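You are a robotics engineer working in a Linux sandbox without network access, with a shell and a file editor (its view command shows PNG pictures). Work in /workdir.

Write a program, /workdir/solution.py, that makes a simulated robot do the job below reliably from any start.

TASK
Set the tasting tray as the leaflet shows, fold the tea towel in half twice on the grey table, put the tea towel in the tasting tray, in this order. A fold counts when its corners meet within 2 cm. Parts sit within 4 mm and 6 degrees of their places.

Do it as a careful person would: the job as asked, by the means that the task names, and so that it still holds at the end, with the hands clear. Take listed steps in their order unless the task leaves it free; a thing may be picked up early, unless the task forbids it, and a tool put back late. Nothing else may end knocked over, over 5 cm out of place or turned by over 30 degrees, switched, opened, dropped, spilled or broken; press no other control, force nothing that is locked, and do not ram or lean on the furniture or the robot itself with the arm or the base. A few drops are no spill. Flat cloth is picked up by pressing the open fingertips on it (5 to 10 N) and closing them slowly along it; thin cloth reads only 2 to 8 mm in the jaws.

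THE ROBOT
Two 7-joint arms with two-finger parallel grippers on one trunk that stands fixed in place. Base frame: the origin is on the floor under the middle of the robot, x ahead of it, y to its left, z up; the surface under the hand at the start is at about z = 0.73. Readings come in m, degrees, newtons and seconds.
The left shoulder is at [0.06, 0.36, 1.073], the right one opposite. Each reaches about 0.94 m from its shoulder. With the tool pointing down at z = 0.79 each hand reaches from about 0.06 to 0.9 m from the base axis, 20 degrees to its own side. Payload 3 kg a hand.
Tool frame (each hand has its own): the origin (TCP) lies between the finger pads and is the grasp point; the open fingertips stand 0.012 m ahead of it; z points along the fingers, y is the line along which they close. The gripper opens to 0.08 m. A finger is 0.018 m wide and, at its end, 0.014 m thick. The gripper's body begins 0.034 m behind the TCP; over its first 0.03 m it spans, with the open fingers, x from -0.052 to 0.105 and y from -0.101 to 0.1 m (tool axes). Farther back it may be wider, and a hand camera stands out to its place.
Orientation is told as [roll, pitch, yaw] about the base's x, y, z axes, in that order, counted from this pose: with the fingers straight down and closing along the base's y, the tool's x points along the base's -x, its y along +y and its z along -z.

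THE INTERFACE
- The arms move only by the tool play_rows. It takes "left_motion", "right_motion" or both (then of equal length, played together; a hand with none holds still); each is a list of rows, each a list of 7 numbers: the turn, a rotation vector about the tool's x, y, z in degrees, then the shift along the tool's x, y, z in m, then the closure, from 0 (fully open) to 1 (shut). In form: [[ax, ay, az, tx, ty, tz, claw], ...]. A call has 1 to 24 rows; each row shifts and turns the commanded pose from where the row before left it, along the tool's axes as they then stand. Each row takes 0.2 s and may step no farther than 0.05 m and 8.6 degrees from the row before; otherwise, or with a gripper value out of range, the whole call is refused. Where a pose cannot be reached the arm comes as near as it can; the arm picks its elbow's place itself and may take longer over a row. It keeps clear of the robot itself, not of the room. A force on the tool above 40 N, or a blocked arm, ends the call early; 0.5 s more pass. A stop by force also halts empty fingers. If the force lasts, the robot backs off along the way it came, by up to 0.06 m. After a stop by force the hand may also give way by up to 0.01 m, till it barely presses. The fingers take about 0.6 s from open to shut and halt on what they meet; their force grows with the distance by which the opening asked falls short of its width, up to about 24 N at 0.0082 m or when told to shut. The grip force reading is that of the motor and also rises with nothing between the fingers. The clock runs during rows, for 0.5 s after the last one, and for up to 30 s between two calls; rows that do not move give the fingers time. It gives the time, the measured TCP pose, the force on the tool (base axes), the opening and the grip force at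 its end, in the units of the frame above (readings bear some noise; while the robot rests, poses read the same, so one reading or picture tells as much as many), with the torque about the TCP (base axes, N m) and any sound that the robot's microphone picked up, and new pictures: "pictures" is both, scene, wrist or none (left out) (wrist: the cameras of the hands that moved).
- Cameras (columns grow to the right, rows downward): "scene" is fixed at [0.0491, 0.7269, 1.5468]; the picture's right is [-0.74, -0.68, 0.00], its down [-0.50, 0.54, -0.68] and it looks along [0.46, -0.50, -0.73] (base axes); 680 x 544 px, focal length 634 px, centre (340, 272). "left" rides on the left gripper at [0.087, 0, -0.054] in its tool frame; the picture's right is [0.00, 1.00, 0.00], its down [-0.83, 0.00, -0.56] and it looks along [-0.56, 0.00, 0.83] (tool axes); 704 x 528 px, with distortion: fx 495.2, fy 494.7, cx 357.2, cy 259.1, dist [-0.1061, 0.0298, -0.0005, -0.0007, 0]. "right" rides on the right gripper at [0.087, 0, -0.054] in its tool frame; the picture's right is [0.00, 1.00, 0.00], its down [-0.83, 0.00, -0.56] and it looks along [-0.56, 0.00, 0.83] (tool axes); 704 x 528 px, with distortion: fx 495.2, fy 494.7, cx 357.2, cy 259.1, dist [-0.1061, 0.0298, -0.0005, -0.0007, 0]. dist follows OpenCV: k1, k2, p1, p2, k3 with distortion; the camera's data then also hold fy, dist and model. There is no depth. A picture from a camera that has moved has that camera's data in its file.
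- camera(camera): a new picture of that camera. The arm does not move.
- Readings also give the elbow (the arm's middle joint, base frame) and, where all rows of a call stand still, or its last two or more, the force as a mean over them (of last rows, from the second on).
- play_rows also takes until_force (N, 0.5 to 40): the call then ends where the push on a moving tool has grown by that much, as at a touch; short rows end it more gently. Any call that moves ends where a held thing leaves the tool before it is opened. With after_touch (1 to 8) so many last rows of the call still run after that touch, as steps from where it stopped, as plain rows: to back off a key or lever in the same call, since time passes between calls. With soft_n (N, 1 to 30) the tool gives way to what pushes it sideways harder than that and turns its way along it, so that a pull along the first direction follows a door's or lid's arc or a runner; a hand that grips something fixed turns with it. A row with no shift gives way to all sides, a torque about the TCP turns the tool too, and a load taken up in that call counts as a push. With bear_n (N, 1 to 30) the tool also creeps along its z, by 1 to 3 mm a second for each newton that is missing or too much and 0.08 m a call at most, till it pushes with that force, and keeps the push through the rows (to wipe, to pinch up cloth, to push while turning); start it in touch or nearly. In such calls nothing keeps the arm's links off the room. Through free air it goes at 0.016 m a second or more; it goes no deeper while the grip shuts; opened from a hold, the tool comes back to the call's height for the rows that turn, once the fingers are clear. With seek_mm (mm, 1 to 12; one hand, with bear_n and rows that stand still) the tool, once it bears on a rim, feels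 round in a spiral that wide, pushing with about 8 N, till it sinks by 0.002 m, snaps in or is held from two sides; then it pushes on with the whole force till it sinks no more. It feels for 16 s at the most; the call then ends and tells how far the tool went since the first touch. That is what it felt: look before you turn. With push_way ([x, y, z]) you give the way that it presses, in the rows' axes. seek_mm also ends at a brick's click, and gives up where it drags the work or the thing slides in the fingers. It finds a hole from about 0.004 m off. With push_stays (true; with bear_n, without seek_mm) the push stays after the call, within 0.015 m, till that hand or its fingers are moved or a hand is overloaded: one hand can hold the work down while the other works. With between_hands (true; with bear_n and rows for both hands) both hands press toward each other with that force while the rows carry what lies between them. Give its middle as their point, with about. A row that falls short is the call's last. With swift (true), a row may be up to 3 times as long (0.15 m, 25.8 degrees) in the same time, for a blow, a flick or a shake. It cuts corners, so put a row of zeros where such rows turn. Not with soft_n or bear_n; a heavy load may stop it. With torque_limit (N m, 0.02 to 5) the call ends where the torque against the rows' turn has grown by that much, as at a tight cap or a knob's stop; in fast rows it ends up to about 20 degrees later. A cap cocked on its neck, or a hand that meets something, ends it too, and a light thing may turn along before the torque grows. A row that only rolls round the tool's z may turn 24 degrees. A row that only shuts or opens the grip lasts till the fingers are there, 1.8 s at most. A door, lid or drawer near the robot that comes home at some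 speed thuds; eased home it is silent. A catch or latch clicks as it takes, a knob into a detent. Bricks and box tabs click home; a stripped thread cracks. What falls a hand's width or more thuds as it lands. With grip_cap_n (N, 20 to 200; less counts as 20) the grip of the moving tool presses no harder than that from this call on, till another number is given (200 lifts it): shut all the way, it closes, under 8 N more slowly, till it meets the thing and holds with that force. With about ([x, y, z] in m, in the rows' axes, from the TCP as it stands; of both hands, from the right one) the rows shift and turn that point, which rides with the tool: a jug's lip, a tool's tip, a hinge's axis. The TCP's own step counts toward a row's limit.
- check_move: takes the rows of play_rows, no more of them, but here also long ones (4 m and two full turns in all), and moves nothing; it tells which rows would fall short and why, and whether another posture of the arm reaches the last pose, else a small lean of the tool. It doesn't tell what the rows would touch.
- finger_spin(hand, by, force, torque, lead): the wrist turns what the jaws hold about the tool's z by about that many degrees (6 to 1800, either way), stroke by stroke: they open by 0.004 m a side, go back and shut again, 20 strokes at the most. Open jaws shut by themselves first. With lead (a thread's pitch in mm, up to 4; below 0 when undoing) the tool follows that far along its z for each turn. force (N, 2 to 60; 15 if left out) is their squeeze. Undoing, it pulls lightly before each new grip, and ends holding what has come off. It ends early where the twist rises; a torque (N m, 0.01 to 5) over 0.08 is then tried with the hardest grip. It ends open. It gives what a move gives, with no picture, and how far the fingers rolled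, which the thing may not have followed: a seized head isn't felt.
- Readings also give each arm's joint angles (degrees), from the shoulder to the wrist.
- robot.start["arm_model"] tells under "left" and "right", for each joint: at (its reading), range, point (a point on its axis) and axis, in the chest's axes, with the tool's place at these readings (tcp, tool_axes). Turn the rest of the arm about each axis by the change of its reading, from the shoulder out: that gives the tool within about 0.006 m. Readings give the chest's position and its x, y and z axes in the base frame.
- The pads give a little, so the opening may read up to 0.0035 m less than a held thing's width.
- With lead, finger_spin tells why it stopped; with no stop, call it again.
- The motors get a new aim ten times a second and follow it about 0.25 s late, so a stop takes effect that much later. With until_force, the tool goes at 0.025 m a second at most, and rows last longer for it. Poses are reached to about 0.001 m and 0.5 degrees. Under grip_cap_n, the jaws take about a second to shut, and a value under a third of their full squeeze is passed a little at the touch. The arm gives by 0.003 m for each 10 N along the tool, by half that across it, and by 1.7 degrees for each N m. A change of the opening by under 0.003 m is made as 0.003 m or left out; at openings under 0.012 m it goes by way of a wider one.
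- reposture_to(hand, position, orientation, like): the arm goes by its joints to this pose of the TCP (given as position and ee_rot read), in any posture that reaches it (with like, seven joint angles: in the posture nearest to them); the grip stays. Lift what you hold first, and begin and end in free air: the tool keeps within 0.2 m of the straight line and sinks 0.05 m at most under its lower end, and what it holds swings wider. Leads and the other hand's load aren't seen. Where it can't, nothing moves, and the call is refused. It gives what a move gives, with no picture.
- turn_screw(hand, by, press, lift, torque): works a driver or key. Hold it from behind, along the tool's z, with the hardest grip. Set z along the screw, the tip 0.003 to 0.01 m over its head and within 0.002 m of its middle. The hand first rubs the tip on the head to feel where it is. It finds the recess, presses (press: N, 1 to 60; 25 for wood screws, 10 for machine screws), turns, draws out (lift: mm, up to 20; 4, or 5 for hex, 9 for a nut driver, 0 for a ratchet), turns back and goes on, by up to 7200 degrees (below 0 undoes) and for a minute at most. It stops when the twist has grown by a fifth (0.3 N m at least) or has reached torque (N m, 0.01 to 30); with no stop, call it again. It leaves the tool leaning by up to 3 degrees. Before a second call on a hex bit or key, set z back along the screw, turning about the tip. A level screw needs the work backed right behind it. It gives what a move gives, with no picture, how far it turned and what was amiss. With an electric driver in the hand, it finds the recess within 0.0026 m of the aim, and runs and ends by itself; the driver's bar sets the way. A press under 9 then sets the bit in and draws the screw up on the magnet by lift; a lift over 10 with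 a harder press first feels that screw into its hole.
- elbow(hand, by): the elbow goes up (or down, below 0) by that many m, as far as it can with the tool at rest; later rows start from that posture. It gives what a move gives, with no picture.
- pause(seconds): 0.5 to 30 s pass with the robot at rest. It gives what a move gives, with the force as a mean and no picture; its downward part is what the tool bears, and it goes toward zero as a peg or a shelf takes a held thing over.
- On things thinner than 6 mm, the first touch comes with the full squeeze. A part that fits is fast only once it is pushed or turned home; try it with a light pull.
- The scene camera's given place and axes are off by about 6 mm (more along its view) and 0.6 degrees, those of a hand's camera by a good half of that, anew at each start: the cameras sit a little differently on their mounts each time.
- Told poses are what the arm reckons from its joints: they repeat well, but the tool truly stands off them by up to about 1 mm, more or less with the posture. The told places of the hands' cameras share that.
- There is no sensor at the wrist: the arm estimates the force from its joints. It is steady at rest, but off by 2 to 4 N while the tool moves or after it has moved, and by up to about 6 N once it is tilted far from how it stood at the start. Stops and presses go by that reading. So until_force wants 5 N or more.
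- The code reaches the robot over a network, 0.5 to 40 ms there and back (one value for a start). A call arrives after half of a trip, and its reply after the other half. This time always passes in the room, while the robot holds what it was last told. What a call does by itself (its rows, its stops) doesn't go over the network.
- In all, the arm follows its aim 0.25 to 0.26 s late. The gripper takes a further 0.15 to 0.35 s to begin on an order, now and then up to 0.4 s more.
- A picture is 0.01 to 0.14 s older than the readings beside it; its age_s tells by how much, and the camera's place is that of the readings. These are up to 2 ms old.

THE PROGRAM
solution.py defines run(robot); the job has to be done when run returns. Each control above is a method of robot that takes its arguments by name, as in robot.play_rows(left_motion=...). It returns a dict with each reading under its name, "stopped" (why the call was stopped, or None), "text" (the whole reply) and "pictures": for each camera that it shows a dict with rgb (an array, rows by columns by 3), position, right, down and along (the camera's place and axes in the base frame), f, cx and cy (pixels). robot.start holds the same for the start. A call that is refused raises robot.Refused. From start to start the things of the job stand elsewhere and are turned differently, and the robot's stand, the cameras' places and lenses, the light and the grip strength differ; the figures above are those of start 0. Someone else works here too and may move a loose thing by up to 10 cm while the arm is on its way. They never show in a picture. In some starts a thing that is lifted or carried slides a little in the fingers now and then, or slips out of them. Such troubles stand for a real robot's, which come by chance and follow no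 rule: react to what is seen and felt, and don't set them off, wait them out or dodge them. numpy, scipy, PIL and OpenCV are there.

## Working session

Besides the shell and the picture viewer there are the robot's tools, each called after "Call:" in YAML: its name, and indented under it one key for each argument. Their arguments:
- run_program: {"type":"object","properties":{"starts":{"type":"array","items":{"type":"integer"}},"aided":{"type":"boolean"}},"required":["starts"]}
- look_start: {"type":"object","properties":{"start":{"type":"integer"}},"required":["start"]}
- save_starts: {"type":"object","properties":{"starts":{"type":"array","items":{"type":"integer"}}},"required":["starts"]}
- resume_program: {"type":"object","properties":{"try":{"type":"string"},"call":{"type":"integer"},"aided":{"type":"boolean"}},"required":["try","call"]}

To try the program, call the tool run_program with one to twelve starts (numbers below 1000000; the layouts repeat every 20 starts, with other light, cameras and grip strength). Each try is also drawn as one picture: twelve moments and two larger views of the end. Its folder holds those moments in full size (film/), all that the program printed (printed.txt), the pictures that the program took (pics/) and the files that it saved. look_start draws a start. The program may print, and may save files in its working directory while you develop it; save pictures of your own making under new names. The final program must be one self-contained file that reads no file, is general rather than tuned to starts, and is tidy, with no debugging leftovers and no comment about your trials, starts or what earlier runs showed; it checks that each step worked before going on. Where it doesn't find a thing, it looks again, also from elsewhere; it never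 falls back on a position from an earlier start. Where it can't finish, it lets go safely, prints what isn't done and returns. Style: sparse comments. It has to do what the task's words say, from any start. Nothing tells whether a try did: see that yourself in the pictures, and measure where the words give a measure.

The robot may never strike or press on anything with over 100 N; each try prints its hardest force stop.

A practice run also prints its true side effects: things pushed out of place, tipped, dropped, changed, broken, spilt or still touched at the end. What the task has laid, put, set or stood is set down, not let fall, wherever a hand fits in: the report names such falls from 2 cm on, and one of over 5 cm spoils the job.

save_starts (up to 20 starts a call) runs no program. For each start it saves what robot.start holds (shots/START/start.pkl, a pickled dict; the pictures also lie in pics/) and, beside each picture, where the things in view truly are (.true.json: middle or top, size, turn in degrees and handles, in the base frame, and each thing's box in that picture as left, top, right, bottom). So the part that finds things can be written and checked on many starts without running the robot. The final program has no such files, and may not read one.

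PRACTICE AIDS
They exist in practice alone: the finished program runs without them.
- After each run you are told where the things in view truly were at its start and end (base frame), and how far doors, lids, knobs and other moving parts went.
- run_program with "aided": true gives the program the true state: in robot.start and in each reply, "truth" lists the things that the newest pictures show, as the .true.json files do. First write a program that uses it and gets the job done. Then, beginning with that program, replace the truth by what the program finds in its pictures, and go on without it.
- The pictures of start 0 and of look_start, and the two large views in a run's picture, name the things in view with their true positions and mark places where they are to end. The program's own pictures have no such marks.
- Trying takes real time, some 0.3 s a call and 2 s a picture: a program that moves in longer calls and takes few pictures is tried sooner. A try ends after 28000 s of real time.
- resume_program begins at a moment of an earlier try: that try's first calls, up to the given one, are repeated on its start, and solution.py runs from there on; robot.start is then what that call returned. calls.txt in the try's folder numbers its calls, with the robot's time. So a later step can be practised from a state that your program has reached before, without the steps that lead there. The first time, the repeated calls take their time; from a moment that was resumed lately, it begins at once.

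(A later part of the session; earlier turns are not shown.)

```bash
cd /workdir; sed -n 330,741p src/60_towel.py
```

```text
    def hang_out(self, side, end, height):
        """Lift the held long edge towards that side, let the towel hang and draw it onto the table; returns (y, gap)."""
        arms = self.arms
        gap, y = dist(*map(arms.point, HANDS)), self.flat_place[1]
        self.pulls, self.ironed, self.place = 0, set(), self.flat_place
        self.lead({hand: [arms.point(hand) + np.r_[0.05 * side, 0.12]] for hand in HANDS}, {hand: self.yaw(hand) for hand in HANDS})
        self.lead(abreast(y, gap, [(self.lane, 0.34)]), FACING)
        gap = self.tauten(LONG - 0.02) - 0.008
        rec(self, "hung")
        self.over_edge(y, gap, SHORT, FACING, end, height)
        return y, gap

    def spread(self, cloth, ends, side):
        """Hang the towel from its far long edge and lay it flat, the same face up."""
        right, left = sorted(ends, key=lambda p: p[1])
        along = unit(left - right)
        grips = {"left": self.edge_grip(cloth, left, -along, side), "right": self.edge_grip(cloth, right, along, side)}
        self.pinch(grips)
        self.spreads, self.turned = self.spreads + 1, False
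        rec(self, "edge", grips={h: [g.xy, g.yaw, g.opening] for h, g in grips.items()})
        end = self.flat_place[0] - self.near + 0.105
        y, gap = self.hang_out(side, end, 0.045)
        # A step back on the way down turns the pinched border outward; opening under pressure then undoes the pinch.
        self.lead(abreast(y, gap, [(self.near + end - x, z) for x, z in ((0, 0.034), (0.008, 0.019), (0, 0.019))]), FACING, 0.008, LEVEL)
        rec(self, "laid")
        self.press(HANDS, 0.002)
        self.work_fingers(dict.fromkeys(HANDS, 0.036), dict.fromkeys(HANDS, (-1.0, 0.0)))
        self.lift_off(HANDS)

    def turn_over(self, corners):
        """Hang the towel from its near corners, so that the far side falls open, and lay it flat, the other face up."""
        arms, grips = self.arms, {}
        for hand, k, other in (("left", 0, 3), ("right", 3, 0)):
            along = unit(corners[other] - corners[k])
            inward = normal(along) * np.sign(normal(along)[0])
            inside = max(0.015, self.near + 0.015 - corners[k][0]) + 0.003 * self.misses
            grips[hand] = Grip(corners[k] + (0.013 + 0.004 * self.misses) * along + inside * inward, heading(along))
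        self.pinch(grips)
        self.turns, self.all_turns, self.turned = self.turns + 1, self.all_turns + 1, True
        y, gap = self.hang_out(inward, 0.265, 0.035)
        self.lead(abreast(y, gap, [(self.near + 0.275, 0.022)]), FACING, 0.008, LEVEL)
        # The nearer finger sweeps the held border outward.
        arms.grip_each(dict.fromkeys(HANDS, 0.025), 4, dict.fromkeys(HANDS, (1.0, 0.0)))
        arms.follow({h: [(arms.point(h) + [x, 0, -0.005], arms.axes(h)) for x in (0, 0.06)] for h in HANDS}, 0.008)
        self.lift_off(HANDS)

    def draw_apart(self, corners, moves):
        """Press on two corners and move each by so much; that takes out pleats, waves and shear."""
        arms = self.arms
        self.pulls += 1
        ends = dict(zip(HANDS, sorted(moves, key=(1, 0, 3, 2).index)))
        spots = {hand: corners[k] + 0.036 * bisector(corners, k) for hand, k in ends.items()}
        grips = {hand: Grip(spots[hand], FACING[hand], 0.01) for hand in sorted(HANDS, key=lambda h: spots[h][0])}
        if dist(*spots.values()) < SHORT:
            nearer = next(iter(grips))
            grips[nearer] = Grip(spots[nearer], FACING[nearer] / 2, 0.01, pitch=-15)
        self.hover(grips)
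        self.press(HANDS, 0.003)
        arms.follow({h: [(arms.point(h) + np.r_[moves[k], 0], arms.axes(h))] for h, k in ends.items()}, 0.0025, bear_n=12)
        rec(self, "pulled", moves=list(moves.values()))
        note("  pulled", {k: (m * 1e3).round() for k, m in moves.items()}, [arms.force(h) for h in HANDS])
        self.lift_off(HANDS)
        self.bench.step_aside("right")

    def stretch(self, corners, k):
        """Draw the side that follows this corner to its full length."""
        start, end, beyond, before = np.roll(corners, -k, 0)
        along, pull = unit(beyond - before), (SHORT, LONG)[k % 2] - dist(start, end) + 0.01
        back = np.clip((pull + (start + end - before - beyond) @ along) / 2, 0, pull)
        self.draw_apart(corners, {k: -back * along, (k + 1) % 4: (pull - back) * along})

    def square_up(self, corners):
        """Draw out the shorter diagonal, and bring the towel to its place with it."""
        lengths, middle = diagonals(corners), corners.mean(0)
        k = lengths.argmin()
        pull = unit(corners[k] - middle) * (np.ptp(lengths) / 4 + 0.004)
        shift = np.clip(self.flat_place - middle, -0.03, 0.03)
        self.draw_apart(corners, {k: shift + pull, k + 2: shift - pull})

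    def iron(self, corners, k, gap):
        """Wipe a curled corner outward with the shut fingers and press it down."""
        arms, inward, run = self.arms, bisector(corners, k), 0.025 + 2 * gap
        self.ironed.add(k)
        end, options = corners[k] + 0.006 * inward, []
        for hand, turn in product(HANDS, range(0, 360, 45)):
            yaw = wrap(heading(inward) + turn)
            cost, axes = self.posture(hand, at(end, 0.013), yaw, LEVEL)
            options.append((cost + abs(yaw - FACING[hand] / 2) / 200 + 0.4 * (turn % 180 > 0), hand, axes))
        cost, hand, axes = min(options, key=lambda option: option[0])
        note("  iron", k, hand, round(cost, 2), round(heading(axes[:, 1]) - 90), round(tilt(-axes[:, 2])))
        if cost > 4:
            return
        self.bench.park(other_hand(hand))
        arms.opening[hand] = 0.0
        self.bench.travel(hand, at(end + run * inward, 0.075), axes, step=0.048)
        arms.move(hand, at(end + run * inward, 0.035), axes, 0.02)
        self.press([hand], -0.004)
        arms.shift([hand], np.r_[-run * inward, 0], 0.007)
        self.press([hand], 0.003)
        rec(self, "ironed", k=k)
        self.lift_off([hand])

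    def slide(self, hand, xy, yaw, goals, depth=0.0018):
        """Press the open fingers on the cloth and slide it through these (xy, yaw)."""
        arms = self.arms
        arms.opening[hand] = 0.08
        self.bench.travel(hand, at(xy, 0.07), tool(yaw), step=0.048)
        arms.move(hand, at(xy, 0.035), tool(yaw), 0.02)
        self.press([hand], depth)
        height = arms.point(hand)[2] - TABLE
        arms.follow({hand: [(at(p, height), tool(turned)) for p, turned in goals]}, 0.012)
        note("   slid", arms.force(hand))
        arms.shift([hand], 0.07 * UP, 0.02)

    @staticmethod
    def leaning(points, yaws, wish):
        """Axes for each hand at its point, all leaning forward alike, as nearly by this much as the arms allow."""
        def cost(lean):
            return abs(lean - wish) / 100 + 20 * ramp(max(strain(h, p, leant(lean, yaws[h])) for h, p in points.items()), 0.7, 3)

        lean = min(range(-20, 60), key=cost)
        return {hand: leant(lean, yaws[hand]) for hand in points}

    def draw(self, y, gap, places, step=0.02):
        """Carry the fold through each (x from the table's edge, height, lean)."""
        poses = {hand: [] for hand in HANDS}
        for x, height, lean in places:
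            points = {hand: path[0] for hand, path in abreast(y, gap, [(self.near + x, height)]).items()}
            for hand, axes in self.leaning(points, FACING, lean).items():
                poses[hand].append((points[hand], axes))
        self.carry(poses, step)

    def fold_lengthwise(self, corners):
        """Pinch a ridge between the near and the far half, let both hang, and lay them down one on the other."""
        arms, half, lean = self.arms, SHORT / 2, 55
        middle, turn, length = crease(corners)
        self.pinch({hand: Grip(middle - (length / 2 - 0.007 - 0.004 * self.misses) * way(yaw), yaw, 0.045)
                    for hand, yaw in (("left", turn - 180), ("right", turn))}, 0.02, 0.004)
        rec(self, "held")
        self.folds, self.length = 1, LONG
        gap, y = dist(*map(arms.point, HANDS)) + 0.001, self.centre_line(0.42)
        self.draw(middle[1], gap, [(middle[0] - self.near, half + 0.045, 0)])
        rec(self, "hung")
        self.draw(y, gap, [(-0.04, half + 0.045, 0), (-0.04, half - 0.035, lean)], 0.03)
        self.draw(y, gap, [(0.03, half * 0.58, lean), (half * 0.62, 0.08, lean), (half - 0.015, 0.08, lean)])
        self.draw(y, gap, [(half + 0.025, 0.06, 0.8 * lean), (half + 0.045, 0.04, 0.58 * lean)], 0.01)
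        rec(self, "laid")
        self.place = np.array([self.near + 0.045 + half / 2, y])
        arms.grip(HANDS, 0.03)
        arms.shift(HANDS, np.array([0.025, 0, 0]), 0.005)
        arms.shift(HANDS, 0.05 * UP, 0.02)

    def beyond_end(self, xy):
        return xy[1] - np.polyval(self.bench.left_end[::-1], xy[0])

    def overhang(self, corners):
        """How far the strip stands out over the table's end; it droops there, so go by its other end."""
        left, right = corners[:2].mean(0), corners[2:].mean(0)
        if self.beyond_end(left) < -0.01:
            self.length = dist(left, right)
        return self.beyond_end(right + self.length * unit(left - right))

    def push_out(self, corners):
        """Slide the strip by its leading end until it stands out a little over the table's end."""
        along = unit(corners[0] + corners[1] - corners[2] - corners[3])
        xy, shift = corners[:2].mean(0) - 0.06 * along, STRIP_OVERHANG - self.overhang(corners)
        if shift < 0:
            xy, shift = corners[2:].mean(0) + 0.06 * along, shift - 0.05
        self.slide("left", xy, heading(along) - 180, [(xy + shift * along, heading(along) - 180)], 0.001)
        self.place = corners.mean(0) + shift * along

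    def fold_across(self, corners):
        """Take the strip's overhanging end flat between the fingers and turn it over onto the other end."""
        arms = self.arms
        along = unit(corners[0] + corners[1] - corners[2] - corners[3])
        edge = corners[0] - 0.06 * normal(along)
        start = edge + (0.0145 - self.beyond_end(edge)) * along
        length = self.length - 2 * (self.overhang(corners) - 0.0145) - 0.01

        def pose(run, height, roll):
            return at(start - run * along, height), spin(heading(along) - 90) @ tool(0, 0, roll)

        arms.untangle("left")
        arms.opening["left"] = 0.07
        for poses, step in (([pose(-0.06, 0.2, -40), pose(-0.07, 0.005, -80)], 0.04), ([pose(0.0035, 0.005, -80)], 0.02)):
            if arms.follow({"left": poses}, step) or np.linalg.norm(arms.point("left") - poses[-1][0]) > 0.006:
                raise Trouble("the hand did not reach the table's end")
        arms.opening["left"] = 0.02
        arms.move("left", *pose(0, 0.005, -80))
        arms.grip(["left"], 0.0)
        rec(self, "clamped")
        for leg in FLIP:
            self.carry({"left": [pose(share * length, height, roll) for share, height, roll in leg]}, 0.018)
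        self.folds, self.ironed, self.place = 2, set(), (corners[:2].mean(0) + 3 * corners[2:].mean(0)) / 4
        arms.grip(["left"], 0.036)
        arms.follow({"left": [pose(length + 0.03, 0.045, 35), pose(length + 0.05, 0.1, 35)]}, 0.008)

    def turn_packet(self, corners):
        """Slide the packet round until its open short end stands out a little over the table's near edge."""
        self.bench.park("left")
        self.bench.find_tray()
        middle, facing = corners.mean(0), heading(corners[1] + corners[2] - corners[0] - corners[3]) + 90
        self.length = sides(corners)[1::2].mean()
        self.place = np.array([self.near - PACKET_OVERHANG + self.length / 2, self.right + 0.27])
        self.lined_up, self.pulls, self.misses = True, 0, 0
        turning = np.array([self.near + 0.145, (middle[1] + self.place[1]) / 2])
        self.slide("right", middle, facing, [(turning, 45), ((turning[0] - 0.02, self.place[1]), -3), (self.place, -3)])

    def misfit(self, corners):
        """The shift and the turn by which the packet is off its place at the table's edge, where its end may droop."""
        x, y = corners[::3].mean(0)
        x = min(x, corners[1:3, 0].mean() - self.length + 0.009)
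        return np.array([x - self.near + PACKET_OVERHANG, y - self.right - 0.27]), heading(corners[0] - corners[3]) - 90

    def line_up(self, corners):
        self.bench.park("left")
        middle, (shift, turn) = corners.mean(0), self.misfit(corners)
        self.place, self.pulls = middle - shift - [0, self.length / 2 * np.radians(turn)], self.pulls + 1
        self.slide("right", middle, turn, [(self.place, 0)])

    def scoop(self, y):
        """Rest one finger on the packet and bring the other up under its overhanging end; returns how deep it is held."""
        arms = self.arms
        # Where the table stands close to the robot, the hand has no room to lean far.
        lean, depth = (np.interp(self.near, (0.27, 0.315, 0.36), v) for v in ((16, 27, 40), (0.048, 0.03, 0.018)))
        resting, back = np.array([depth, 0.006]), -way(lean)

        def pose(lower, upper=resting):
            """From the fingertips' places, as (x from the table's edge, height)."""
            axes, (x, height) = leant(-heading(upper - lower), 90), (upper + lower) / 2
            return at((self.near + x, y), height) - 0.012 * axes[:, 2], axes, dist(upper, lower)

        first, *path = [pose(resting + back * min(0.079, (x - depth) / back[0])) for x in (-0.036, -0.014)]
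        last = np.array([0.3 * depth - 0.003, 0.0035])
        path += [pose(np.array(tip)) for tip in ((-0.009, -0.006), (-0.004, 0.0015), last)]
        point, axes, arms.opening["right"] = first
        self.bench.travel("right", point + 0.06 * UP, axes, step=0.048)
        arms.move("right", point + 0.012 * UP, axes, 0.02)
        if arms.move("right", point, axes, 0.004):
            raise Trouble("the hand did not get under the packet")
        for goal in [p for p in path if p[2] > 0.02] + [pose(last, last + 0.018 * way(15))]:
            arms.follow({"right": [goal]}, 0.002)
            note("   scoop", round(goal[2] * 1e3), round(arms.width("right") * 1e3), arms.force("right"), ((arms.point("right") - goal[0]) * 1e3).round(1), arms.now["stopped"])
        arms.grip(["right"], 0.0)
        arms.wait(0.5)
        return depth

    def left_behind(self, xy):
        """Whether cloth still lies at this spot of the table's edge."""
        view = self.arms.look("left")
        points = at(xy) + block((-0.01, 0.008), (-0.025, 0.025), (0, 0), 0.002)
        share = (hues(sample(view.rgb, view.project(points)))[0] < -0.3).mean()
        rec(self, "behind", xy=xy, share=share)
        note("  behind", round(share, 2), self.arms.width("right"), spy(self, False))
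        return share > 0.25

    def put_in_tray(self, corners):
        """Lift the packet by all its layers, turn it round so that the same face stays up, and trail it into the tray."""
        arms, tray = self.arms, self.bench.tray
        share = 0.2 + 0.05 * self.misses
        y, watched = corners[0, 1] + share * (corners[3, 1] - corners[0, 1]), (self.near, corners[0, 1] - 0.035)
        arms.opening["left"] = 0.08
        distance = np.interp(self.near, (0.22, 0.37), (0.62, 0.38))
        self.bench.travel("left", *self.bench.viewpoint("left", at(watched) + [0, 0.03, 0], distance, -90, -15), slack=0.07)
        depth = self.scoop(y)
        point, axes = arms.pose("right")
        self.carry({"right": [(point + [0.035, 0, 0.075], axes)]}, 0.012)
        if self.left_behind(watched):
            self.carry({"right": [(point + [0.004, 0, 0.01], axes)]}, 0.008)
            arms.grip(["right"], 0.035)
            arms.shift(["right"], np.array([-0.025, 0, 0.005]), 0.008)
            self.lift_off(["right"])
            raise Trouble("a layer was left behind")
        self.misses, self.lined_up = 0, False
        self.bench.step_aside("left")
        self.carry({"right": [(at((self.near + 0.065, y), 0.16), axes), (at((self.near + 0.11, y), 0.26), tool(90))]}, 0.018)
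        # It hangs askew, its middle under the fingers, and is trailed in along that line.
        slant = np.array([0.097, (share - 0.5) * SHORT / 2])
        end, hang = np.array([0.252 - 0.35 * depth, slant[1]]), np.abs(unit(slant)) @ [0.207, (1 - share) * SHORT / 2]
        start = tray.spot(*(end - (hang - 0.032) * unit(slant) - [0, 0.018]))
        self.lead({"right": [at(tray.spot(0.11, 0.2), hang + 0.06)]}, {"right": 0.0}, 0.02, LEVEL)
        self.lead({"right": [at(tray.spot(0.1, 0.08), hang + 0.06), at(start, hang + 0.05)]}, {"right": tray.yaw - 90}, 0.02, LEVEL)
        arms.wait(0.5)
        rec(self, "over")
        self.pulls, self.ironed, self.place = 0, set(), tray.spot(0.185, 0)
        path = at(start, hang), at(tray.spot(*end), 0.04)
        self.carry({"right": [(p, self.leaning({"right": p}, {"right": tray.yaw - 90}, 0)["right"]) for p in path]}, 0.012)
        rec(self, "down")
        arms.grip(["right"], 0.03)
        arms.shift(["right"], np.r_[0.025 * way(tray.yaw), 0.004], 0.006)
        arms.shift(["right"], 0.07 * UP, 0.02)

    def is_rectangle(self, cloth, corners, width, length, slack, ragged):
        turn = heading(corners[0] + corners[1] - corners[2] - corners[3]) - 90
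        return (cloth.whole and abs(turn) < (40 if self.lined_up else 20) and cloth.raggedness(corners) < ragged
                and np.abs(sides(corners) - [width, length] * 2).max() < slack)

    def layers_meet(self, corners):
        """Layers that do not meet make the outline too wide or too long."""
        most = (SHORT / 2 + 0.008, LONG + 0.015) if self.folds == 1 else (SHORT / 2 + 0.02, LONG / 2 + 0.016)
        return self.refolds > 1 or (sides(corners) < most * 2).all()

    def lies_in_tray(self, cloth):
        """A layer that has slid or tucked under shows in the area."""
        least, most = (0.024, 0.05) if self.refolds > 1 else (0.028, 0.0372)
        return self.bench.tray.gap(cloth.outline).max() < 0.035 and least < cloth.area < most

    def tidy(self, cloth, corners):
        """Slide the packet off the tray's rim and smooth its corners; returns whether nothing was left to do."""
        tray = self.bench.tray
        if tray.gap(cloth.outline).max() > 0.002 and self.pulls < 2:
            self.pulls += 1
            self.bench.park("left")
            self.slide("right", cloth.middle, tray.yaw, [(tray.spot(0.18, 0), tray.yaw)])
        elif not self.ironed:
            self.iron(corners, 2, 0.012)
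        else:
            return True
        return False

    def flatten(self, cloth, corners):
        """Every corner is pressed flat by a spread, so spread, turn over and spread again before folding."""
        lack = [SHORT, LONG] * 2 - sides(corners)
        neat = self.turns and self.is_rectangle(cloth, corners, SHORT, LONG, 0.025, 0.025)
        gaps, leeway = cloth.bluntness(corners), max(0, self.all_turns - 3)
        curled = [k for k in range(4) if 0.0035 < gaps[k] < 0.018 and k not in self.ironed]
        smooth = (gaps.max() < 0.0065 + 0.0008 * leeway
                  and max(cloth.raggedness(corners), lack.max() - 0.003) < 0.009 + 0.002 * leeway)
        note("   gaps", (gaps * 1e3).round(1))
        if cloth.area > 0.09:
            self.folds = 0
        if neat and self.turned and self.misses < 3:
            self.spread(cloth, corners[1:3], normal(unit(corners[1] - corners[2])))
        elif neat and lack.max() > 0.007 and self.pulls < 3:
            self.stretch(corners, lack.argmax())
        elif neat and curled:
            self.iron(corners, curled[0], gaps[curled[0]])
        elif neat and smooth:
            if (np.ptp(diagonals(corners)) > 0.007 or dist(corners.mean(0), self.flat_place) > 0.025) and self.pulls < 6:
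                self.square_up(corners)
            else:
                self.fold_lengthwise(corners)
        elif (self.spreads and self.turns < 4 and self.misses < 5 and cloth.whole and cloth.area > 0.09
              and abs(lack[3]) < 0.07 and abs(heading(corners[0] - corners[3]) - 90) < 25):
            self.turn_over(corners)
        elif not self.folds and self.spreads < 3 and self.misses < 3 and cloth.area > 0.055 and (edge := cloth.long_edge()):
            self.spread(cloth, *edge)
        else:
            self.open_out(cloth)

    def step(self):
        """Look, and do what the towel's shape calls for; returns whether it lies folded in the tray."""
        cloth = self.look()
        corners = cloth.corners()
        note("LOOK", self.folds, "s%dt%d" % (self.spreads, self.turns), "area %.4f" % cloth.area, cloth.whole, (sides(corners) * 1e3).round(), (diagonals(corners) * 1e3).round(), "rag %.0f" % (cloth.raggedness(corners) * 1e3), spy(self, False))
        rec(self, "look", False, corners=corners, folds=self.folds, area=cloth.area, rag=cloth.raggedness(corners))
        if self.folds == 2 and self.lies_in_tray(cloth):
            return self.tidy(cloth, corners)
        if self.lined_up and self.misses < 4 and self.is_rectangle(cloth, corners, LONG / 2, SHORT / 2, 0.05, 0.04):
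            shift, turn = self.misfit(corners)
            if (abs(shift[0]) > 0.0035 or abs(shift[1]) > 0.04 or abs(turn) > 3.5) and self.pulls < 5:
                self.line_up(corners)
            else:
                self.put_in_tray(corners)
        elif (self.folds == 2 and self.is_rectangle(cloth, corners, SHORT / 2, LONG / 2, 0.05, 0.04)
              and self.layers_meet(corners) and self.bench.tray.gap(corners).min() > 0.03):
            if not self.ironed:
                self.iron(corners, 3, 0.012)
            else:
                self.turn_packet(corners)
        elif self.folds == 1 and self.is_rectangle(cloth, corners, SHORT / 2, LONG, 0.04, 0.04) and self.layers_meet(corners):
            if not self.bench.left_end:
                self.bench.find_table_end(self.near + 0.2)
            if abs(self.overhang(corners) - STRIP_OVERHANG) > 0.005:
                self.push_out(corners)
            else:
                self.fold_across(corners)
        else:
            self.flatten(cloth, corners)
        return False

    def recover(self):
        """Lower what is held onto the table and get the hands clear."""
        arms = self.arms
        held = [hand for hand in HANDS if self.holding(hand)]
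        for hand in HANDS:
            if hand not in held:
                if arms.point(hand)[2] < TABLE + 0.1:
                    self.let_go([hand])
                arms.move(hand, arms.point(hand) + np.r_[0.12 * OUTWARD[hand], 0.05])
        if held:
            middle = np.mean([arms.point(hand) for hand in held], axis=0)
            self.place = np.array([self.lane, np.clip(middle[1], self.right + 0.27, self.right + 0.45)])
            if middle[2] > TABLE + 0.1 or middle[0] < self.near + 0.1:
                places = {hand: arms.point(hand)[:2] + self.place - middle[:2] for hand in held}
                for height in (max(middle[2] - TABLE, 0.3), 0.06):
                    arms.follow({h: [(p, self.posture(h, p, self.yaw(h))[1])] for h in held for p in [at(places[h], height)]}, 0.03)
            self.let_go(held)
        for hand in HANDS:
            arms.untangle(hand)

    def run(self):
        for _ in range(60):
            try:
                if self.step():
                    return
            except Trouble as trouble:
                note("TROUBLE", trouble)
                self.misses += 1
                self.recover()
        raise Trouble("the towel could not be folded")
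```

```bash
cd /workdir; ls runs | tail -14; head -70 runs/179_start124/log.txt | cut -c1-200; grep -n "def move" -A45 src/30_arms.py
```

```text
177_start123
178_start123
179_start124
179_start125
179_start126
179_start127
179_start128
179_start129
179_start130
179_start131
179_start132
179_start133
179_start134
179_start135
   5    3 #3 tray 0.94 Tray(row=array([ 0.413, -0.313]), yaw=0.0)
  17   14 #9 mount right [-0.  -3.4 -1.9  2.6 -1.4 -0.2] 0.08 [3, 3, 3, 3] {0.0: 12}
  19   14 #9 mount right [-0.1 -3.3 -1.9  2.6 -1.3 -0.3] 0.07 [3, 3, 3, 3] {0.0: 12}
  30   18 #11   parts {'cup': (0.35, None), 'basket': (0.35, None), 'cup lid': (0.88, [0.582, 0.076]), 'sand timer': (0.89, [0.49, -0.111]), 'caddy': (0.91, [0.395, -0.095]), 'caddy lid': (0.93, [0.57
  43   22 #13   parts {'cup': (0.81, [0.668, -0.098]), 'basket': (0.99, [0.429, 0.021]), 'cup lid': (0.88, [0.584, 0.076]), 'sand timer': (0.91, [0.49, -0.111]), 'caddy': (0.89, [0.396, -0.095]), 'cad
  56   36 #20 mount left [ 6.  -0.5 -3.1 -1.  -7.8  3.6] 0.61 [6, 5, 4] {0.0: 15}
  58   36 #20 mount left [ 6.1 -0.5 -3.1 -1.  -7.8  4.8] 0.61 [6, 5, 4] {0.0: 15}
  69   43 #23   parts {'cup': (0.35, None), 'basket': (0.35, None), 'cup lid': (0.86, [0.583, 0.076]), 'sand timer': (0.9, [0.49, -0.111]), 'caddy': (0.9, [0.395, -0.095]), 'caddy lid': (0.93, [0.576,
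  74   47 #25   parts {'cup': (1.0, [0.668, -0.097]), 'basket': (1.0, [0.428, 0.021]), 'cup lid': (0.88, [0.583, 0.076]), 'sand timer': (0.89, [0.489, -0.11]), 'caddy': (0.88, [0.395, -0.095]), 'caddy
  74   47 #25  plan cup 0.02 0 0 0
  83   58 #35   grip 0.0587 [-0.6  0.6 53.4]
  88   63 #38    hold 0.99 0.91 -0.1
  88   63 #38   sight [-0.4  0.2]
  90   64 #40    hold 0.99 0.9 -0.1
  92   66 #42   probe [0. 0.] 3.6 [-1.   0.1 -0.1]
  93   68 #43   home 4.4 [-0.4 -0.6  1. ]
  94   68 #44    hold 0.99 0.95 -0.1
  98   72 #50   inspect cup (array([ 3.8, -1.7,  4.6]), [0.67, 0.95]) None
  98   72 #50  plan cup 0.04 0 0 0
 100   74 #52 TROUBLE this is not the cup None
 104   78 #57 tray 0.63 Tray(row=array([ 0.40733615, -0.31248093]), yaw=1.0)
 147   94 #71   guesses [(0.81, array([ 410., -249.,  771.]), 5), (0.81, array([ 410., -250.,  770.]), 4), (0.51, array([ 748., -114.,  780.]), 114), (0.36, array([517., 220., 766.]), 107), (0.33, arr
 165  124 #79   tipped 0.75 [ 410. -248.  771.] 5 -28 None
 169  131 #83   inspect cup (array([ 5.7, -2.7,  5.8]), [0.66, 0.72]) None
 170  131 #83  plan cup 0.05 0 0 0
 172  134 #87 TROUBLE the cup has moved None
 176  138 #92 tray 0.24 Tray(row=array([ 0.47714258, -0.3584443 ]), yaw=63.0)
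 179  140 #94 tray 0.65 Tray(row=array([ 0.40730337, -0.31595979]), yaw=2.0)
 224  156 #108   guesses [(0.81, array([ 410., -250.,  771.]), 4), (0.81, array([ 410., -250.,  770.]), 4), (0.37, array([517., 219., 766.]), 108), (0.33, array([415., 205., 761.]), 97), (0.29, array(
 244  187 #116   tipped 0.75 [ 409. -249.  771.] 6 -3 None
 251  194 #120   inspect cup (array([7. , 0.9, 5.5]), [0.72, 0.89]) None
 251  194 #120  plan cup 0.06 0 0 0
 255  197 #124 TROUBLE the cup has moved None
 259  202 #129 tray 0.65 Tray(row=array([ 0.40787932, -0.31395728]), yaw=0.5)
 292  220 #143   guesses [(0.82, array([ 410., -250.,  771.]), 5), (0.81, array([ 410., -250.,  771.]), 4), (0.51, array([ 749., -114.,  777.]), 114), (0.38, array([506., 217., 773.]), 104), (0.34, ar
 311  249 #151   tipped 0.75 [ 410. -249.  771.] 5 -3 None
 316  257 #155   inspect cup (array([ 4.7, -1.2,  5.2]), [0.72, 0.92]) None
 316  257 #155  plan cup 0.04 0 0 0
 319  260 #159 TROUBLE the cup has moved None
 323  264 #164 tray 0.22 Tray(row=array([ 0.47794499, -0.35640634]), yaw=63.5)
 325  266 #166 tray 0.63 Tray(row=array([ 0.40730337, -0.31695979]), yaw=2.0)
 352  282 #180   guesses [(0.81, array([ 410., -249.,  770.]), 4), (0.81, array([ 410., -249.,  771.]), 4), (0.51, array([ 753., -116.,  771.]), 115), (0.36, array([518., 215., 775.]), 107), (0.33, ar
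 370  307 #188   tipped 0.76 [ 410. -249.  771.] 4 -7 None
 376  314 #192   inspect cup (array([7.2, 1.6, 5. ]), [0.69, 0.97]) None
 377  314 #192  plan cup 0.06 0 0 0
 380  318 #196 TROUBLE the cup has moved None
 384  323 #201 tray 0.64 Tray(row=array([ 0.40787932, -0.31395728]), yaw=0.5)
 413  339 #215   guesses [(0.82, array([ 410., -250.,  771.]), 4), (0.82, array([ 409., -250.,  771.]), 5), (0.52, array([ 749., -114.,  778.]), 113), (0.38, array([518., 219., 765.]), 106), (0.32, ar
 431  365 #223   tipped 0.76 [ 410. -249.  772.] 5 -5 None
 435  373 #227   inspect cup (array([ 4.7, -1.2,  4.9]), [0.68, 0.97]) None
 436  373 #227  plan cup 0.04 0 0 0
 439  376 #231 TROUBLE the cup has moved None
 442  380 #236 tray 0.23 Tray(row=array([ 0.47815386, -0.3569424 ]), yaw=62.0)
 444  382 #238 tray 0.64 Tray(row=array([ 0.40730337, -0.31595979]), yaw=2.0)
 477  398 #252   guesses [(0.82, array([ 410., -250.,  769.]), 4), (0.81, array([ 410., -250.,  769.]), 4), (0.37, array([519., 217., 771.]), 115), (0.33, array([414., 204., 761.]), 97), (0.29, array(
 495  428 #260   tipped 0.74 [ 410. -249.  772.] 5 -11 None
 500  436 #264   inspect cup (array([7.2, 0.7, 4.8]), [0.69, 0.97]) None
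 501  436 #264  plan cup 0.06 0 0 0
 503  439 #268 TROUBLE the cup has moved None
 507  443 #273 tray 0.22 Tray(row=array([ 0.47369849, -0.28916597]), yaw=126.0)
 509  445 #275 tray 0.65 Tray(row=array([ 0.40730337, -0.31595979]), yaw=2.0)
 538  460 #289   guesses [(0.81, array([ 410., -248.,  771.]), 4), (0.81, array([ 410., -249.,  770.]), 4), (0.5, array([ 746., -114.,  780.]), 114), (0.37, array([505., 216., 774.]), 105), (0.32, arr
 555  486 #297   tipped 0.76 [ 410. -249.  771.] 4 -8 None
 560  494 #301   inspect cup (array([7.3, 0.9, 4.4]), [0.69, 0.99]) None
 560  494 #301  plan cup 0.06 0 0 0
 563  497 #305 TROUBLE the cup has moved None
 567  501 #310 tray 0.64 Tray(row=array([ 0.40787932, -0.31295728]), yaw=0.5)
 567  501 #310 TROUBLE the cup could not be set
 569  503 #313 tray 0.23 Tray(row=array([ 0.4399521 , -0.34297612]), yaw=-129.5)
 571  505 #315 tray 0.62 Tray(row=array([ 0.40730337, -0.31695979]), yaw=2.0)
94:    def move(self, hand, point, axes=None, step=0.04, **options):
95-        return self.follow({hand: [(point, self.axes(hand) if axes is None else axes)]}, step, **options)
96-
97-    def shift(self, hands, by, step=0.04, **options):
98-        return self.follow({h: [(self.point(h) + by, self.axes(h))] for h in hands}, step, **options)
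99-
100-    def settle(self, hand, point, axes, step=0.02):
101-        for _ in range(3):
102-            stopped = self.move(hand, point, axes, step)
103-            if stopped or np.linalg.norm(self.point(hand) - point) < 0.0007:
104-                return stopped
105-        return None
106-
107-    def grip(self, hands, opening, rows=1):
108-        return self.grip_each(dict.fromkeys(hands, opening), rows)
109-
110-    def grip_each(self, openings, rows=1, still=None):
111-        """Set each hand's opening; the finger on the side that its still points to keeps its place."""
112-        steps = {}
113-        for hand, opening in openings.items():
114-            side = np.sign(np.dot(still[hand], self.axes(hand)[:2, 1])) if still else 0
115-            widths = np.linspace(min(self.width(hand), 0.08), opening, rows + 1)
116-            # Rows with a shift, however slight, do not wait for the fingers, which then move evenly.
117-            steps[hand] = [[0.0, 0.0, 0.0, 0.0, float((a - b) / 2 * side), 5e-5 * (-1) ** k * (rows > 1), float(np.clip(1 - b / 0.08, 0, 1))]
118-                           for k, (a, b) in enumerate(zip(widths, widths[1:]))]
119-            self.opening[hand] = opening
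120-        return self.play(steps)
121-
122-    def wait(self, seconds):
123-        self.now = self.robot.pause(seconds=seconds)
124-
125-    def untangle(self, hand):
126-        """Near its limits an arm swings the elbow out and keeps it there; bring it back in free air."""
127-        joints = self.now[hand + "_joint angles"]
128-        if abs(joints[2]) > 60 or abs(joints[0]) > 90:
129-            try:
130-                self.now = self.robot.reposture_to(hand=hand, position=PARK[hand].tolist(), orientation=[0, 0, 0],
131-                                                   like=[0, -20, 0, 140, 0, 60, 0])
132-            except self.robot.Refused:
133-                pass
134-
135-
136-class Bench:
137-    """What is known of the table, and how to move over it."""
138-
139-    def __init__(self, robot):
```

```bash
cd /workdir; grep -h "home " runs/179_start*/log.txt | cut -c1-100 | awk '{printf "%s ", $5} END {print ""}'; for s in 124 125 126 127 128 129 130 131 132 133 134 135; do grep -m1 " home " runs/179_start$s/log.txt; done; sed -n 36,48p runs/179_start124/trace.txt | cut -c1-330; grep -n "Part(" -A3 src/20_parts.py | cut -c1-220; grep -n "def find_tray" -A32 src/30_arms.py
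```

```text
4.4 0.2 0.4 0.3 0.1 0.2 0.1 0.1 0.1 0.1 0.1 0.4 0.3 0.3 -0.0 -0.2 0.9 0.2 0.9 0.3 0.0 0.2 -0.5 0.6 -0.3 0.6 -0.2 1.0 0.4 -0.0 0.4 -0.0 0.1 0.4 -0.2 -1.1 0.5 0.2 0.2 0.2 -0.0 0.2 0.3 0.1 0.3 -0.4 -0.3 0.2 0.2 0.7 0.6 0.1 -0.0 -0.0 0.5 0.1 0.2 0.2 0.2 0.7 0.3 0.1 0.1 -0.1 0.8 -0.1 -0.2 
  93   68 #43   home 4.4 [-0.4 -0.6  1. ]
  88   63 #41   home 0.2 [-0.6 -0.9 -0.9]
  97   69 #42   home 0.1 [-0.6 -0.7 -2.4]
 101   71 #43   home 0.3 [0.6 0.1 0.1]
  98   72 #43   home 0.3 [-0.1  0.6 -0.3]
 105   68 #42   home 0.6 [0.7 0.2 2.3]
 100   66 #43   home -0.0 [ 1.3 -0.6  0.9]
  95   66 #41   home 0.2 [-0.2 -1.   2.3]
  93   65 #41   home 0.1 [-0.6 -1.3 -1.5]
  95   66 #41   home 0.7 [-0.4  0.3  0. ]
 168  128 #75   home 0.1 [ 1.6 -0.6  0.1]
 102   68 #43   home 0.1 [ 0.9 -1.3  0.5]
#36 59.7 play_rows R[3 [  0.1  -0.  -16. ] c1.00] p[ 0.6678 -0.0954  0.7996] r[-0.1  0.5  0.1] f[-0.7  0.4 -3. ] w0.0587 g43 {} 
#37 63.3 play_rows R[14 [ 205.4 -152.6  -25.8] c1.00] p[ 0.4625 -0.2483  0.8266] r[-0.2  0.5  0.1] f[-1.3 -0.3 -1.3] w0.0587 g43 {} 
#38 63.3 camera {'camera': 'right'} 
#39 64.5 play_rows R[3 [54.2  0.4 13.6] c1.00] p[ 0.4077 -0.2478  0.8137] r[-0.2  0.5  0.1] f[ 0.   0.1 -1.5] w0.0587 g43 {} 
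#40 64.5 camera {'camera': 'right'} 
#41 65.4 play_rows R[2 [-0.6 -0.1 11.2] c1.00] p[ 0.4085 -0.2478  0.8022] r[ 0.1  0.4 -0.3] f[-0.6 -0.4 -0.8] w0.0587 g43 {} 
#42 66.5 play_rows R[3 [ 0.2 -0.2  6.7] c1.00] p[ 0.4081 -0.2475  0.7959] r[0.1 0.4 0.3] f[-1.   0.1 -0.1] w0.0587 g43 {} 
#43 67.7 play_rows R[4 [-0.  -0.   6.4] c1.00] p[ 0.408  -0.2478  0.7939] r[0.1 0.3 0.3] f[-0.4 -0.6  1. ] w0.0587 g43 {'until_force': 9} stopped in row 3 (right hand): the force on the tool changed by as much as was asked; the commanded pose now lies on the row's line, as far along as the tool got
#44 67.7 camera {'camera': 'right'} 
#45 68.8 play_rows R[1 [0. 0. 0.] c0.12] p[ 0.4081 -0.2478  0.7939] r[-0.3  0.6 -0.3] f[-0.8 -0.4  0.2] w0.0709 g0 {} 
#46 70.0 play_rows R[3 [  0.5  -0.3 -50. ] c0.12] p[ 0.4077 -0.2481  0.844 ] r[-0.3  0.4 -0.2] f[-0.9  0.  -1.2] w0.0709 g0 {} 
#47 70.9 play_rows R[2 [ 11.3   0.3 -62.7] c0.00] p[ 0.3981 -0.2475  0.9074] r[-0.1  4.7  0.2] f[-0.5 -0.3 -0.9] w0.0798 g0 {} 
#48 70.9 camera {'camera': 'right'} 
46:CUP = Part("cup", is_grey, 0.066, 0.0296, ((0.066, 0.0296), (0.066, 0.0261)), ((0.001, 0.0258),),
47-           0.058, 0.041, 0, None, FLOOR, DECK)
48:BASKET = Part("basket", is_grey, 0.055, 0.0296, ((0.055, 0.0296), (0.055, 0.026)), ((0.0405, 0.0296), (0.001, 0.0208)),
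49-              0.058, 0.0422, 0, CUP, 0.030, 0.072)
50:CUP_LID = Part("cup lid", is_teal, 0.026, 0.0295, ((0.0095, 0.0294), (0.026, 0.0078)), (),
51-               0.015, 0.012, 0, BASKET, 0.078, 0.085)
52:TIMER = Part("sand timer", is_red, 0.084, 0.016, ((0.082, 0.0158),), ((0.072, 0.0157), (0.001, 0.0155)),
53-             0.031, 0.064, 1, None, FLOOR, DECK)
54:CADDY = Part("caddy", is_green, 0.046, 0.0195, ((0.046, 0.0195), (0.046, 0.0168)), ((0.0005, 0.019),),
55-             0.0386, 0.026, 2, None, FLOOR, DECK)
56:CADDY_LID = Part("caddy lid", is_brass, 0.024, 0.0196, ((0.008, 0.0196), (0.024, 0.0058)), (),
57-                 0.013, 0.011, 2, CADDY, 0.045, 0.052)
58-LEAFLET_ORDER = (CUP, BASKET, CUP_LID, TIMER, CADDY, CADDY_LID)
59-
243:    def find_tray(self):
244-        places = [(0.5, -0.33), (0.42, -0.42), (0.62, -0.3), (0.4, -0.15), (0.6, -0.55), (0.55, 0.0), (0.45, -0.65)]
245-        for xy in ([self.tray.row] if self.tray else []) + places:
246-            view = self.look_at("right", at(xy), 0.48)
247-            score, tray = spot_tray(view, Grid.around(xy, 0.36, 0.001), self.seated)
248-            note("tray", round(score, 2), tray)
249-            if score > 0.5:
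250-                self.tray = tray
251-                return view
252-        raise Trouble("the tray was not found")
253-
254-    def note_borders(self, view):
255-        low = self.tray.spot(0, 0.12) - [0.22, 0]
256-        edge, leaflet = spot_borders(view, Grid(low, low + [0.7, 0.55], 0.001))
257-        self.near_edge, self.leaflet = edge or self.near_edge, leaflet or self.leaflet
258-
259-    def find_table_end(self, x):
260-        for left, distance in ((0.8, 0.4), (0.7, 0.5), (0.95, 0.5), (0.55, 0.5)):
261-            xy = np.array([x, self.tray.row[1] + left])
262-            self.left_end = spot_table_end(self.look_at("left", at(xy), distance), Grid(xy - [0.16, 0.25], xy + [0.2, 0.25], 0.001))
263-            note("table end", self.left_end, self.tray.row[1] + .855)
264-            if self.left_end:
265-                return
266-        raise Trouble("the table's end was not found")
267-
268-    def calibrate(self, hand, views, marks_in, layout, slack):
269-        """Fit the camera's offset on its mount; marks_in(view) gives the points of the layout that a view shows."""
270-        mount = self.arms.mount[hand]
271-        counts = {}
272-        for depth in (0.0, -0.005, 0.005, -0.01, 0.01):
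273-            mount[:] = [0, 0, depth, 0, 0, 0]
274-            counts[depth] = sum(len(marks_in(view)) for view in views)
275-            if counts[depth] >= 2.5 * len(views):
```

```bash
cd /workdir; for s in 126 134; do echo == $s; grep -E "LOOK|gaps|iron|TROUBLE" runs/179_start$s/log.txt | cut -c1-260 | tail -42; done
```

```text
== 126
 250  220 #185 LOOK variants {}
 254  226 #188 LOOK 0 s0t0 area 0.0245 True [ 84. 244.  54. 285.] [289. 255.] rag 63 
 254  226 #188    gaps [ 7.2  3.8 11.6  0.3]
 426  324 #238 LOOK 0 s0t0 area 0.0775 True [310. 210. 224. 536.] [433. 415.] rag 45 
 426  324 #238    gaps [21.4  0.7  0.6  0.7]
 493  376 #266 LOOK 0 s1t0 area 0.0667 True [316. 441.  10. 521.] [528. 439.] rag 24 
 493  376 #266    gaps [24.4  7.9  0.   0. ]
 558  425 #293 LOOK 0 s2t0 area 0.0685 True [318. 433.  13. 522.] [526. 438.] rag 26 
 558  425 #293    gaps [25.8  6.2  0.   0. ]
 732  538 #344 LOOK 0 s0t0 area 0.0480 True [ 15. 413. 221. 489.] [415. 494.] rag 40 
 732  538 #344    gaps [0.  0.  3.5 0.4]
 899  645 #394 LOOK 0 s0t0 area 0.0692 True [244. 196. 247. 491.] [396. 395.] rag 63 
 899  645 #394    gaps [6.7 0.  0.  0. ]
 969  698 #421 LOOK 0 s1t0 area 0.1129 True [237. 433. 292. 443.] [498. 523.] rag 39 
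 969  698 #421    gaps [18.3  5.4  4.5  5.4]
1027  748 #445 LOOK 0 s1t1 area 0.1273 True [298. 429. 298. 447.] [537. 523.] rag 15 
1027  748 #445    gaps [ 4.6 13.3  5.4  2.8]
1090  798 #472 LOOK 0 s2t1 area 0.1268 True [281. 430. 288. 447.] [525. 520.] rag 12 
1090  798 #472    gaps [4.1 0.7 2.6 2. ]
1110  823 #485 LOOK 0 s2t1 area 0.1294 True [292. 449. 290. 445.] [537. 529.] rag 5 
1110  823 #485    gaps [3.7 4.8 1.1 2. ]
1110  823 #485   iron 0 left 0.01 -43 0
1123  838 #496 LOOK 0 s2t1 area 0.1294 True [292. 448. 291. 445.] [538. 529.] rag 5 
1123  838 #496    gaps [4.1 5.  0.7 2. ]
1123  838 #496   iron 1 left 0.41 -43 0
1136  853 #507 LOOK 0 s2t1 area 0.1296 True [293. 448. 291. 445.] [538. 530.] rag 5 
1136  853 #507    gaps [4.3 3.3 1.2 2.4]
1154  877 #520 LOOK 0 s2t1 area 0.1304 True [294. 449. 293. 445.] [535. 535.] rag 5 
1154  877 #520    gaps [3.3 3.1 1.  2.3]
1207  922 #540 LOOK 1 s2t1 area 0.0657 True [148. 449. 145. 448.] [474. 469.] rag 5 
1223  939 #550 LOOK 1 s2t1 area 0.0655 True [145. 447. 145. 449.] [474. 467.] rag 6 
1255  964 #561 LOOK 2 s2t1 area 0.0333 True [156. 224. 148. 214.] [266. 267.] rag 5 
1255  964 #561   iron 3 right 0.0 45 0
1276  986 #573 LOOK 2 s2t1 area 0.0333 True [155. 223. 151. 215.] [266. 268.] rag 5 
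1302 1012 #585 LOOK 2 s2t1 area 0.0334 True [216. 156. 223. 152.] [270. 266.] rag 6 
1401 1067 #612 LOOK 2 s2t1 area 0.0337 True [215. 144. 229. 153.] [279. 254.] rag 9 
1401 1067 #612   iron 2 right 0.56 43 0
1423 1082 #623 LOOK 2 s2t1 area 0.0344 True [220. 144. 227. 156.] [277. 261.] rag 8 
== 134
1197  992 #579   iron 2 right 0.4 46 0
1214 1014 #591 LOOK 0 s2t1 area 0.1298 True [291. 446. 296. 443.] [527. 538.] rag 16 
1214 1014 #591    gaps [ 0.2  3.1 15.8  2.5]
1273 1067 #615 LOOK 0 s2t2 area 0.1275 True [295. 431. 279. 451.] [530. 521.] rag 9 
1273 1067 #615    gaps [3.5 3.4 1.4 9. ]
1334 1117 #642 LOOK 0 s3t2 area 0.1297 True [294. 440. 295. 452.] [538. 531.] rag 13 
1334 1117 #642    gaps [3.1 4.4 0.9 9.2]
1334 1117 #642   iron 1 left 0.4 -44 0
1345 1131 #653 LOOK 0 s3t2 area 0.1294 True [293. 439. 295. 452.] [537. 530.] rag 13 
1346 1131 #653    gaps [2.7 4.2 0.6 8.8]
1346 1131 #653   iron 3 right 0.01 47 0
1360 1151 #665 LOOK 0 s3t2 area 0.1297 True [294. 440. 296. 450.] [537. 530.] rag 12 
1360 1151 #665    gaps [2.7 3.2 1.5 2.1]
1412 1199 #689 LOOK 0 s3t3 area 0.1310 True [292. 440. 295. 448.] [530. 535.] rag 8 
1412 1199 #689    gaps [2.5 0.5 5.3 0.7]
1469 1249 #716 LOOK 0 s4t3 area 0.1301 True [293. 441. 295. 448.] [529. 536.] rag 9 
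1469 1249 #716    gaps [2.9 3.4 5.4 0.3]
1469 1249 #716   iron 2 right 0.4 46 0
1486 1270 #728 LOOK 0 s4t3 area 0.1306 True [293. 443. 296. 447.] [532. 536.] rag 10 
1486 1270 #728    gaps [2.7 3.3 6.2 0.4]
1542 1318 #752 LOOK 0 s4t4 area 0.1287 True [291. 433. 282. 451.] [527. 526.] rag 8 
1542 1318 #752    gaps [2.4 7.4 0.6 0.3]
1594 1366 #779 LOOK 0 s5t4 area 0.1284 True [277. 439. 294. 452.] [533. 525.] rag 10 
1594 1366 #779    gaps [3.1 6.2 1.1 0.7]
1609 1389 #792 TROUBLE the right hand did not arrive (None)
1620 1408 #804 LOOK 0 s5t4 area 0.1297 True [293. 439. 294. 449.] [535. 530.] rag 10 
1620 1408 #804    gaps [ 3.8 10.   1.7  0.6]
1620 1408 #804   iron 0 left 0.0 -46 0
1631 1423 #815 LOOK 0 s5t4 area 0.1289 True [292. 439. 293. 448.] [533. 529.] rag 10 
1631 1423 #815    gaps [3.  9.8 0.7 0.3]
1631 1423 #815   iron 1 left 0.4 -46 0
1643 1439 #826 LOOK 0 s5t4 area 0.1296 True [293. 440. 294. 449.] [534. 531.] rag 8 
1643 1439 #826    gaps [2.9 3.4 1.  0.6]
1684 1479 #846 LOOK 1 s5t4 area 0.0666 True [147. 449. 147. 453.] [474. 475.] rag 6 
1699 1494 #856 LOOK 1 s5t4 area 0.0661 True [147. 449. 146. 449.] [470. 475.] rag 7 
1725 1516 #866 LOOK 2 s5t4 area 0.0339 True [153. 226. 150. 227.] [274. 271.] rag 5 
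1725 1516 #866   iron 3 right 0.0 45 0
1743 1538 #878 LOOK 2 s5t4 area 0.0340 True [152. 225. 151. 226.] [274. 270.] rag 4 
1767 1562 #890 LOOK 2 s5t4 area 0.0343 True [229. 153. 227. 151.] [272. 275.] rag 6 
1853 1616 #917 LOOK 2 s5t4 area 0.0315 True [228. 111. 210. 152.] [263. 247.] rag 19 
1854 1616 #917   iron 2 right 0.44 37 0
1874 1631 #928 LOOK 2 s5t4 area 0.0326 True [229. 119. 216. 155.] [269. 252.] rag 17 
```

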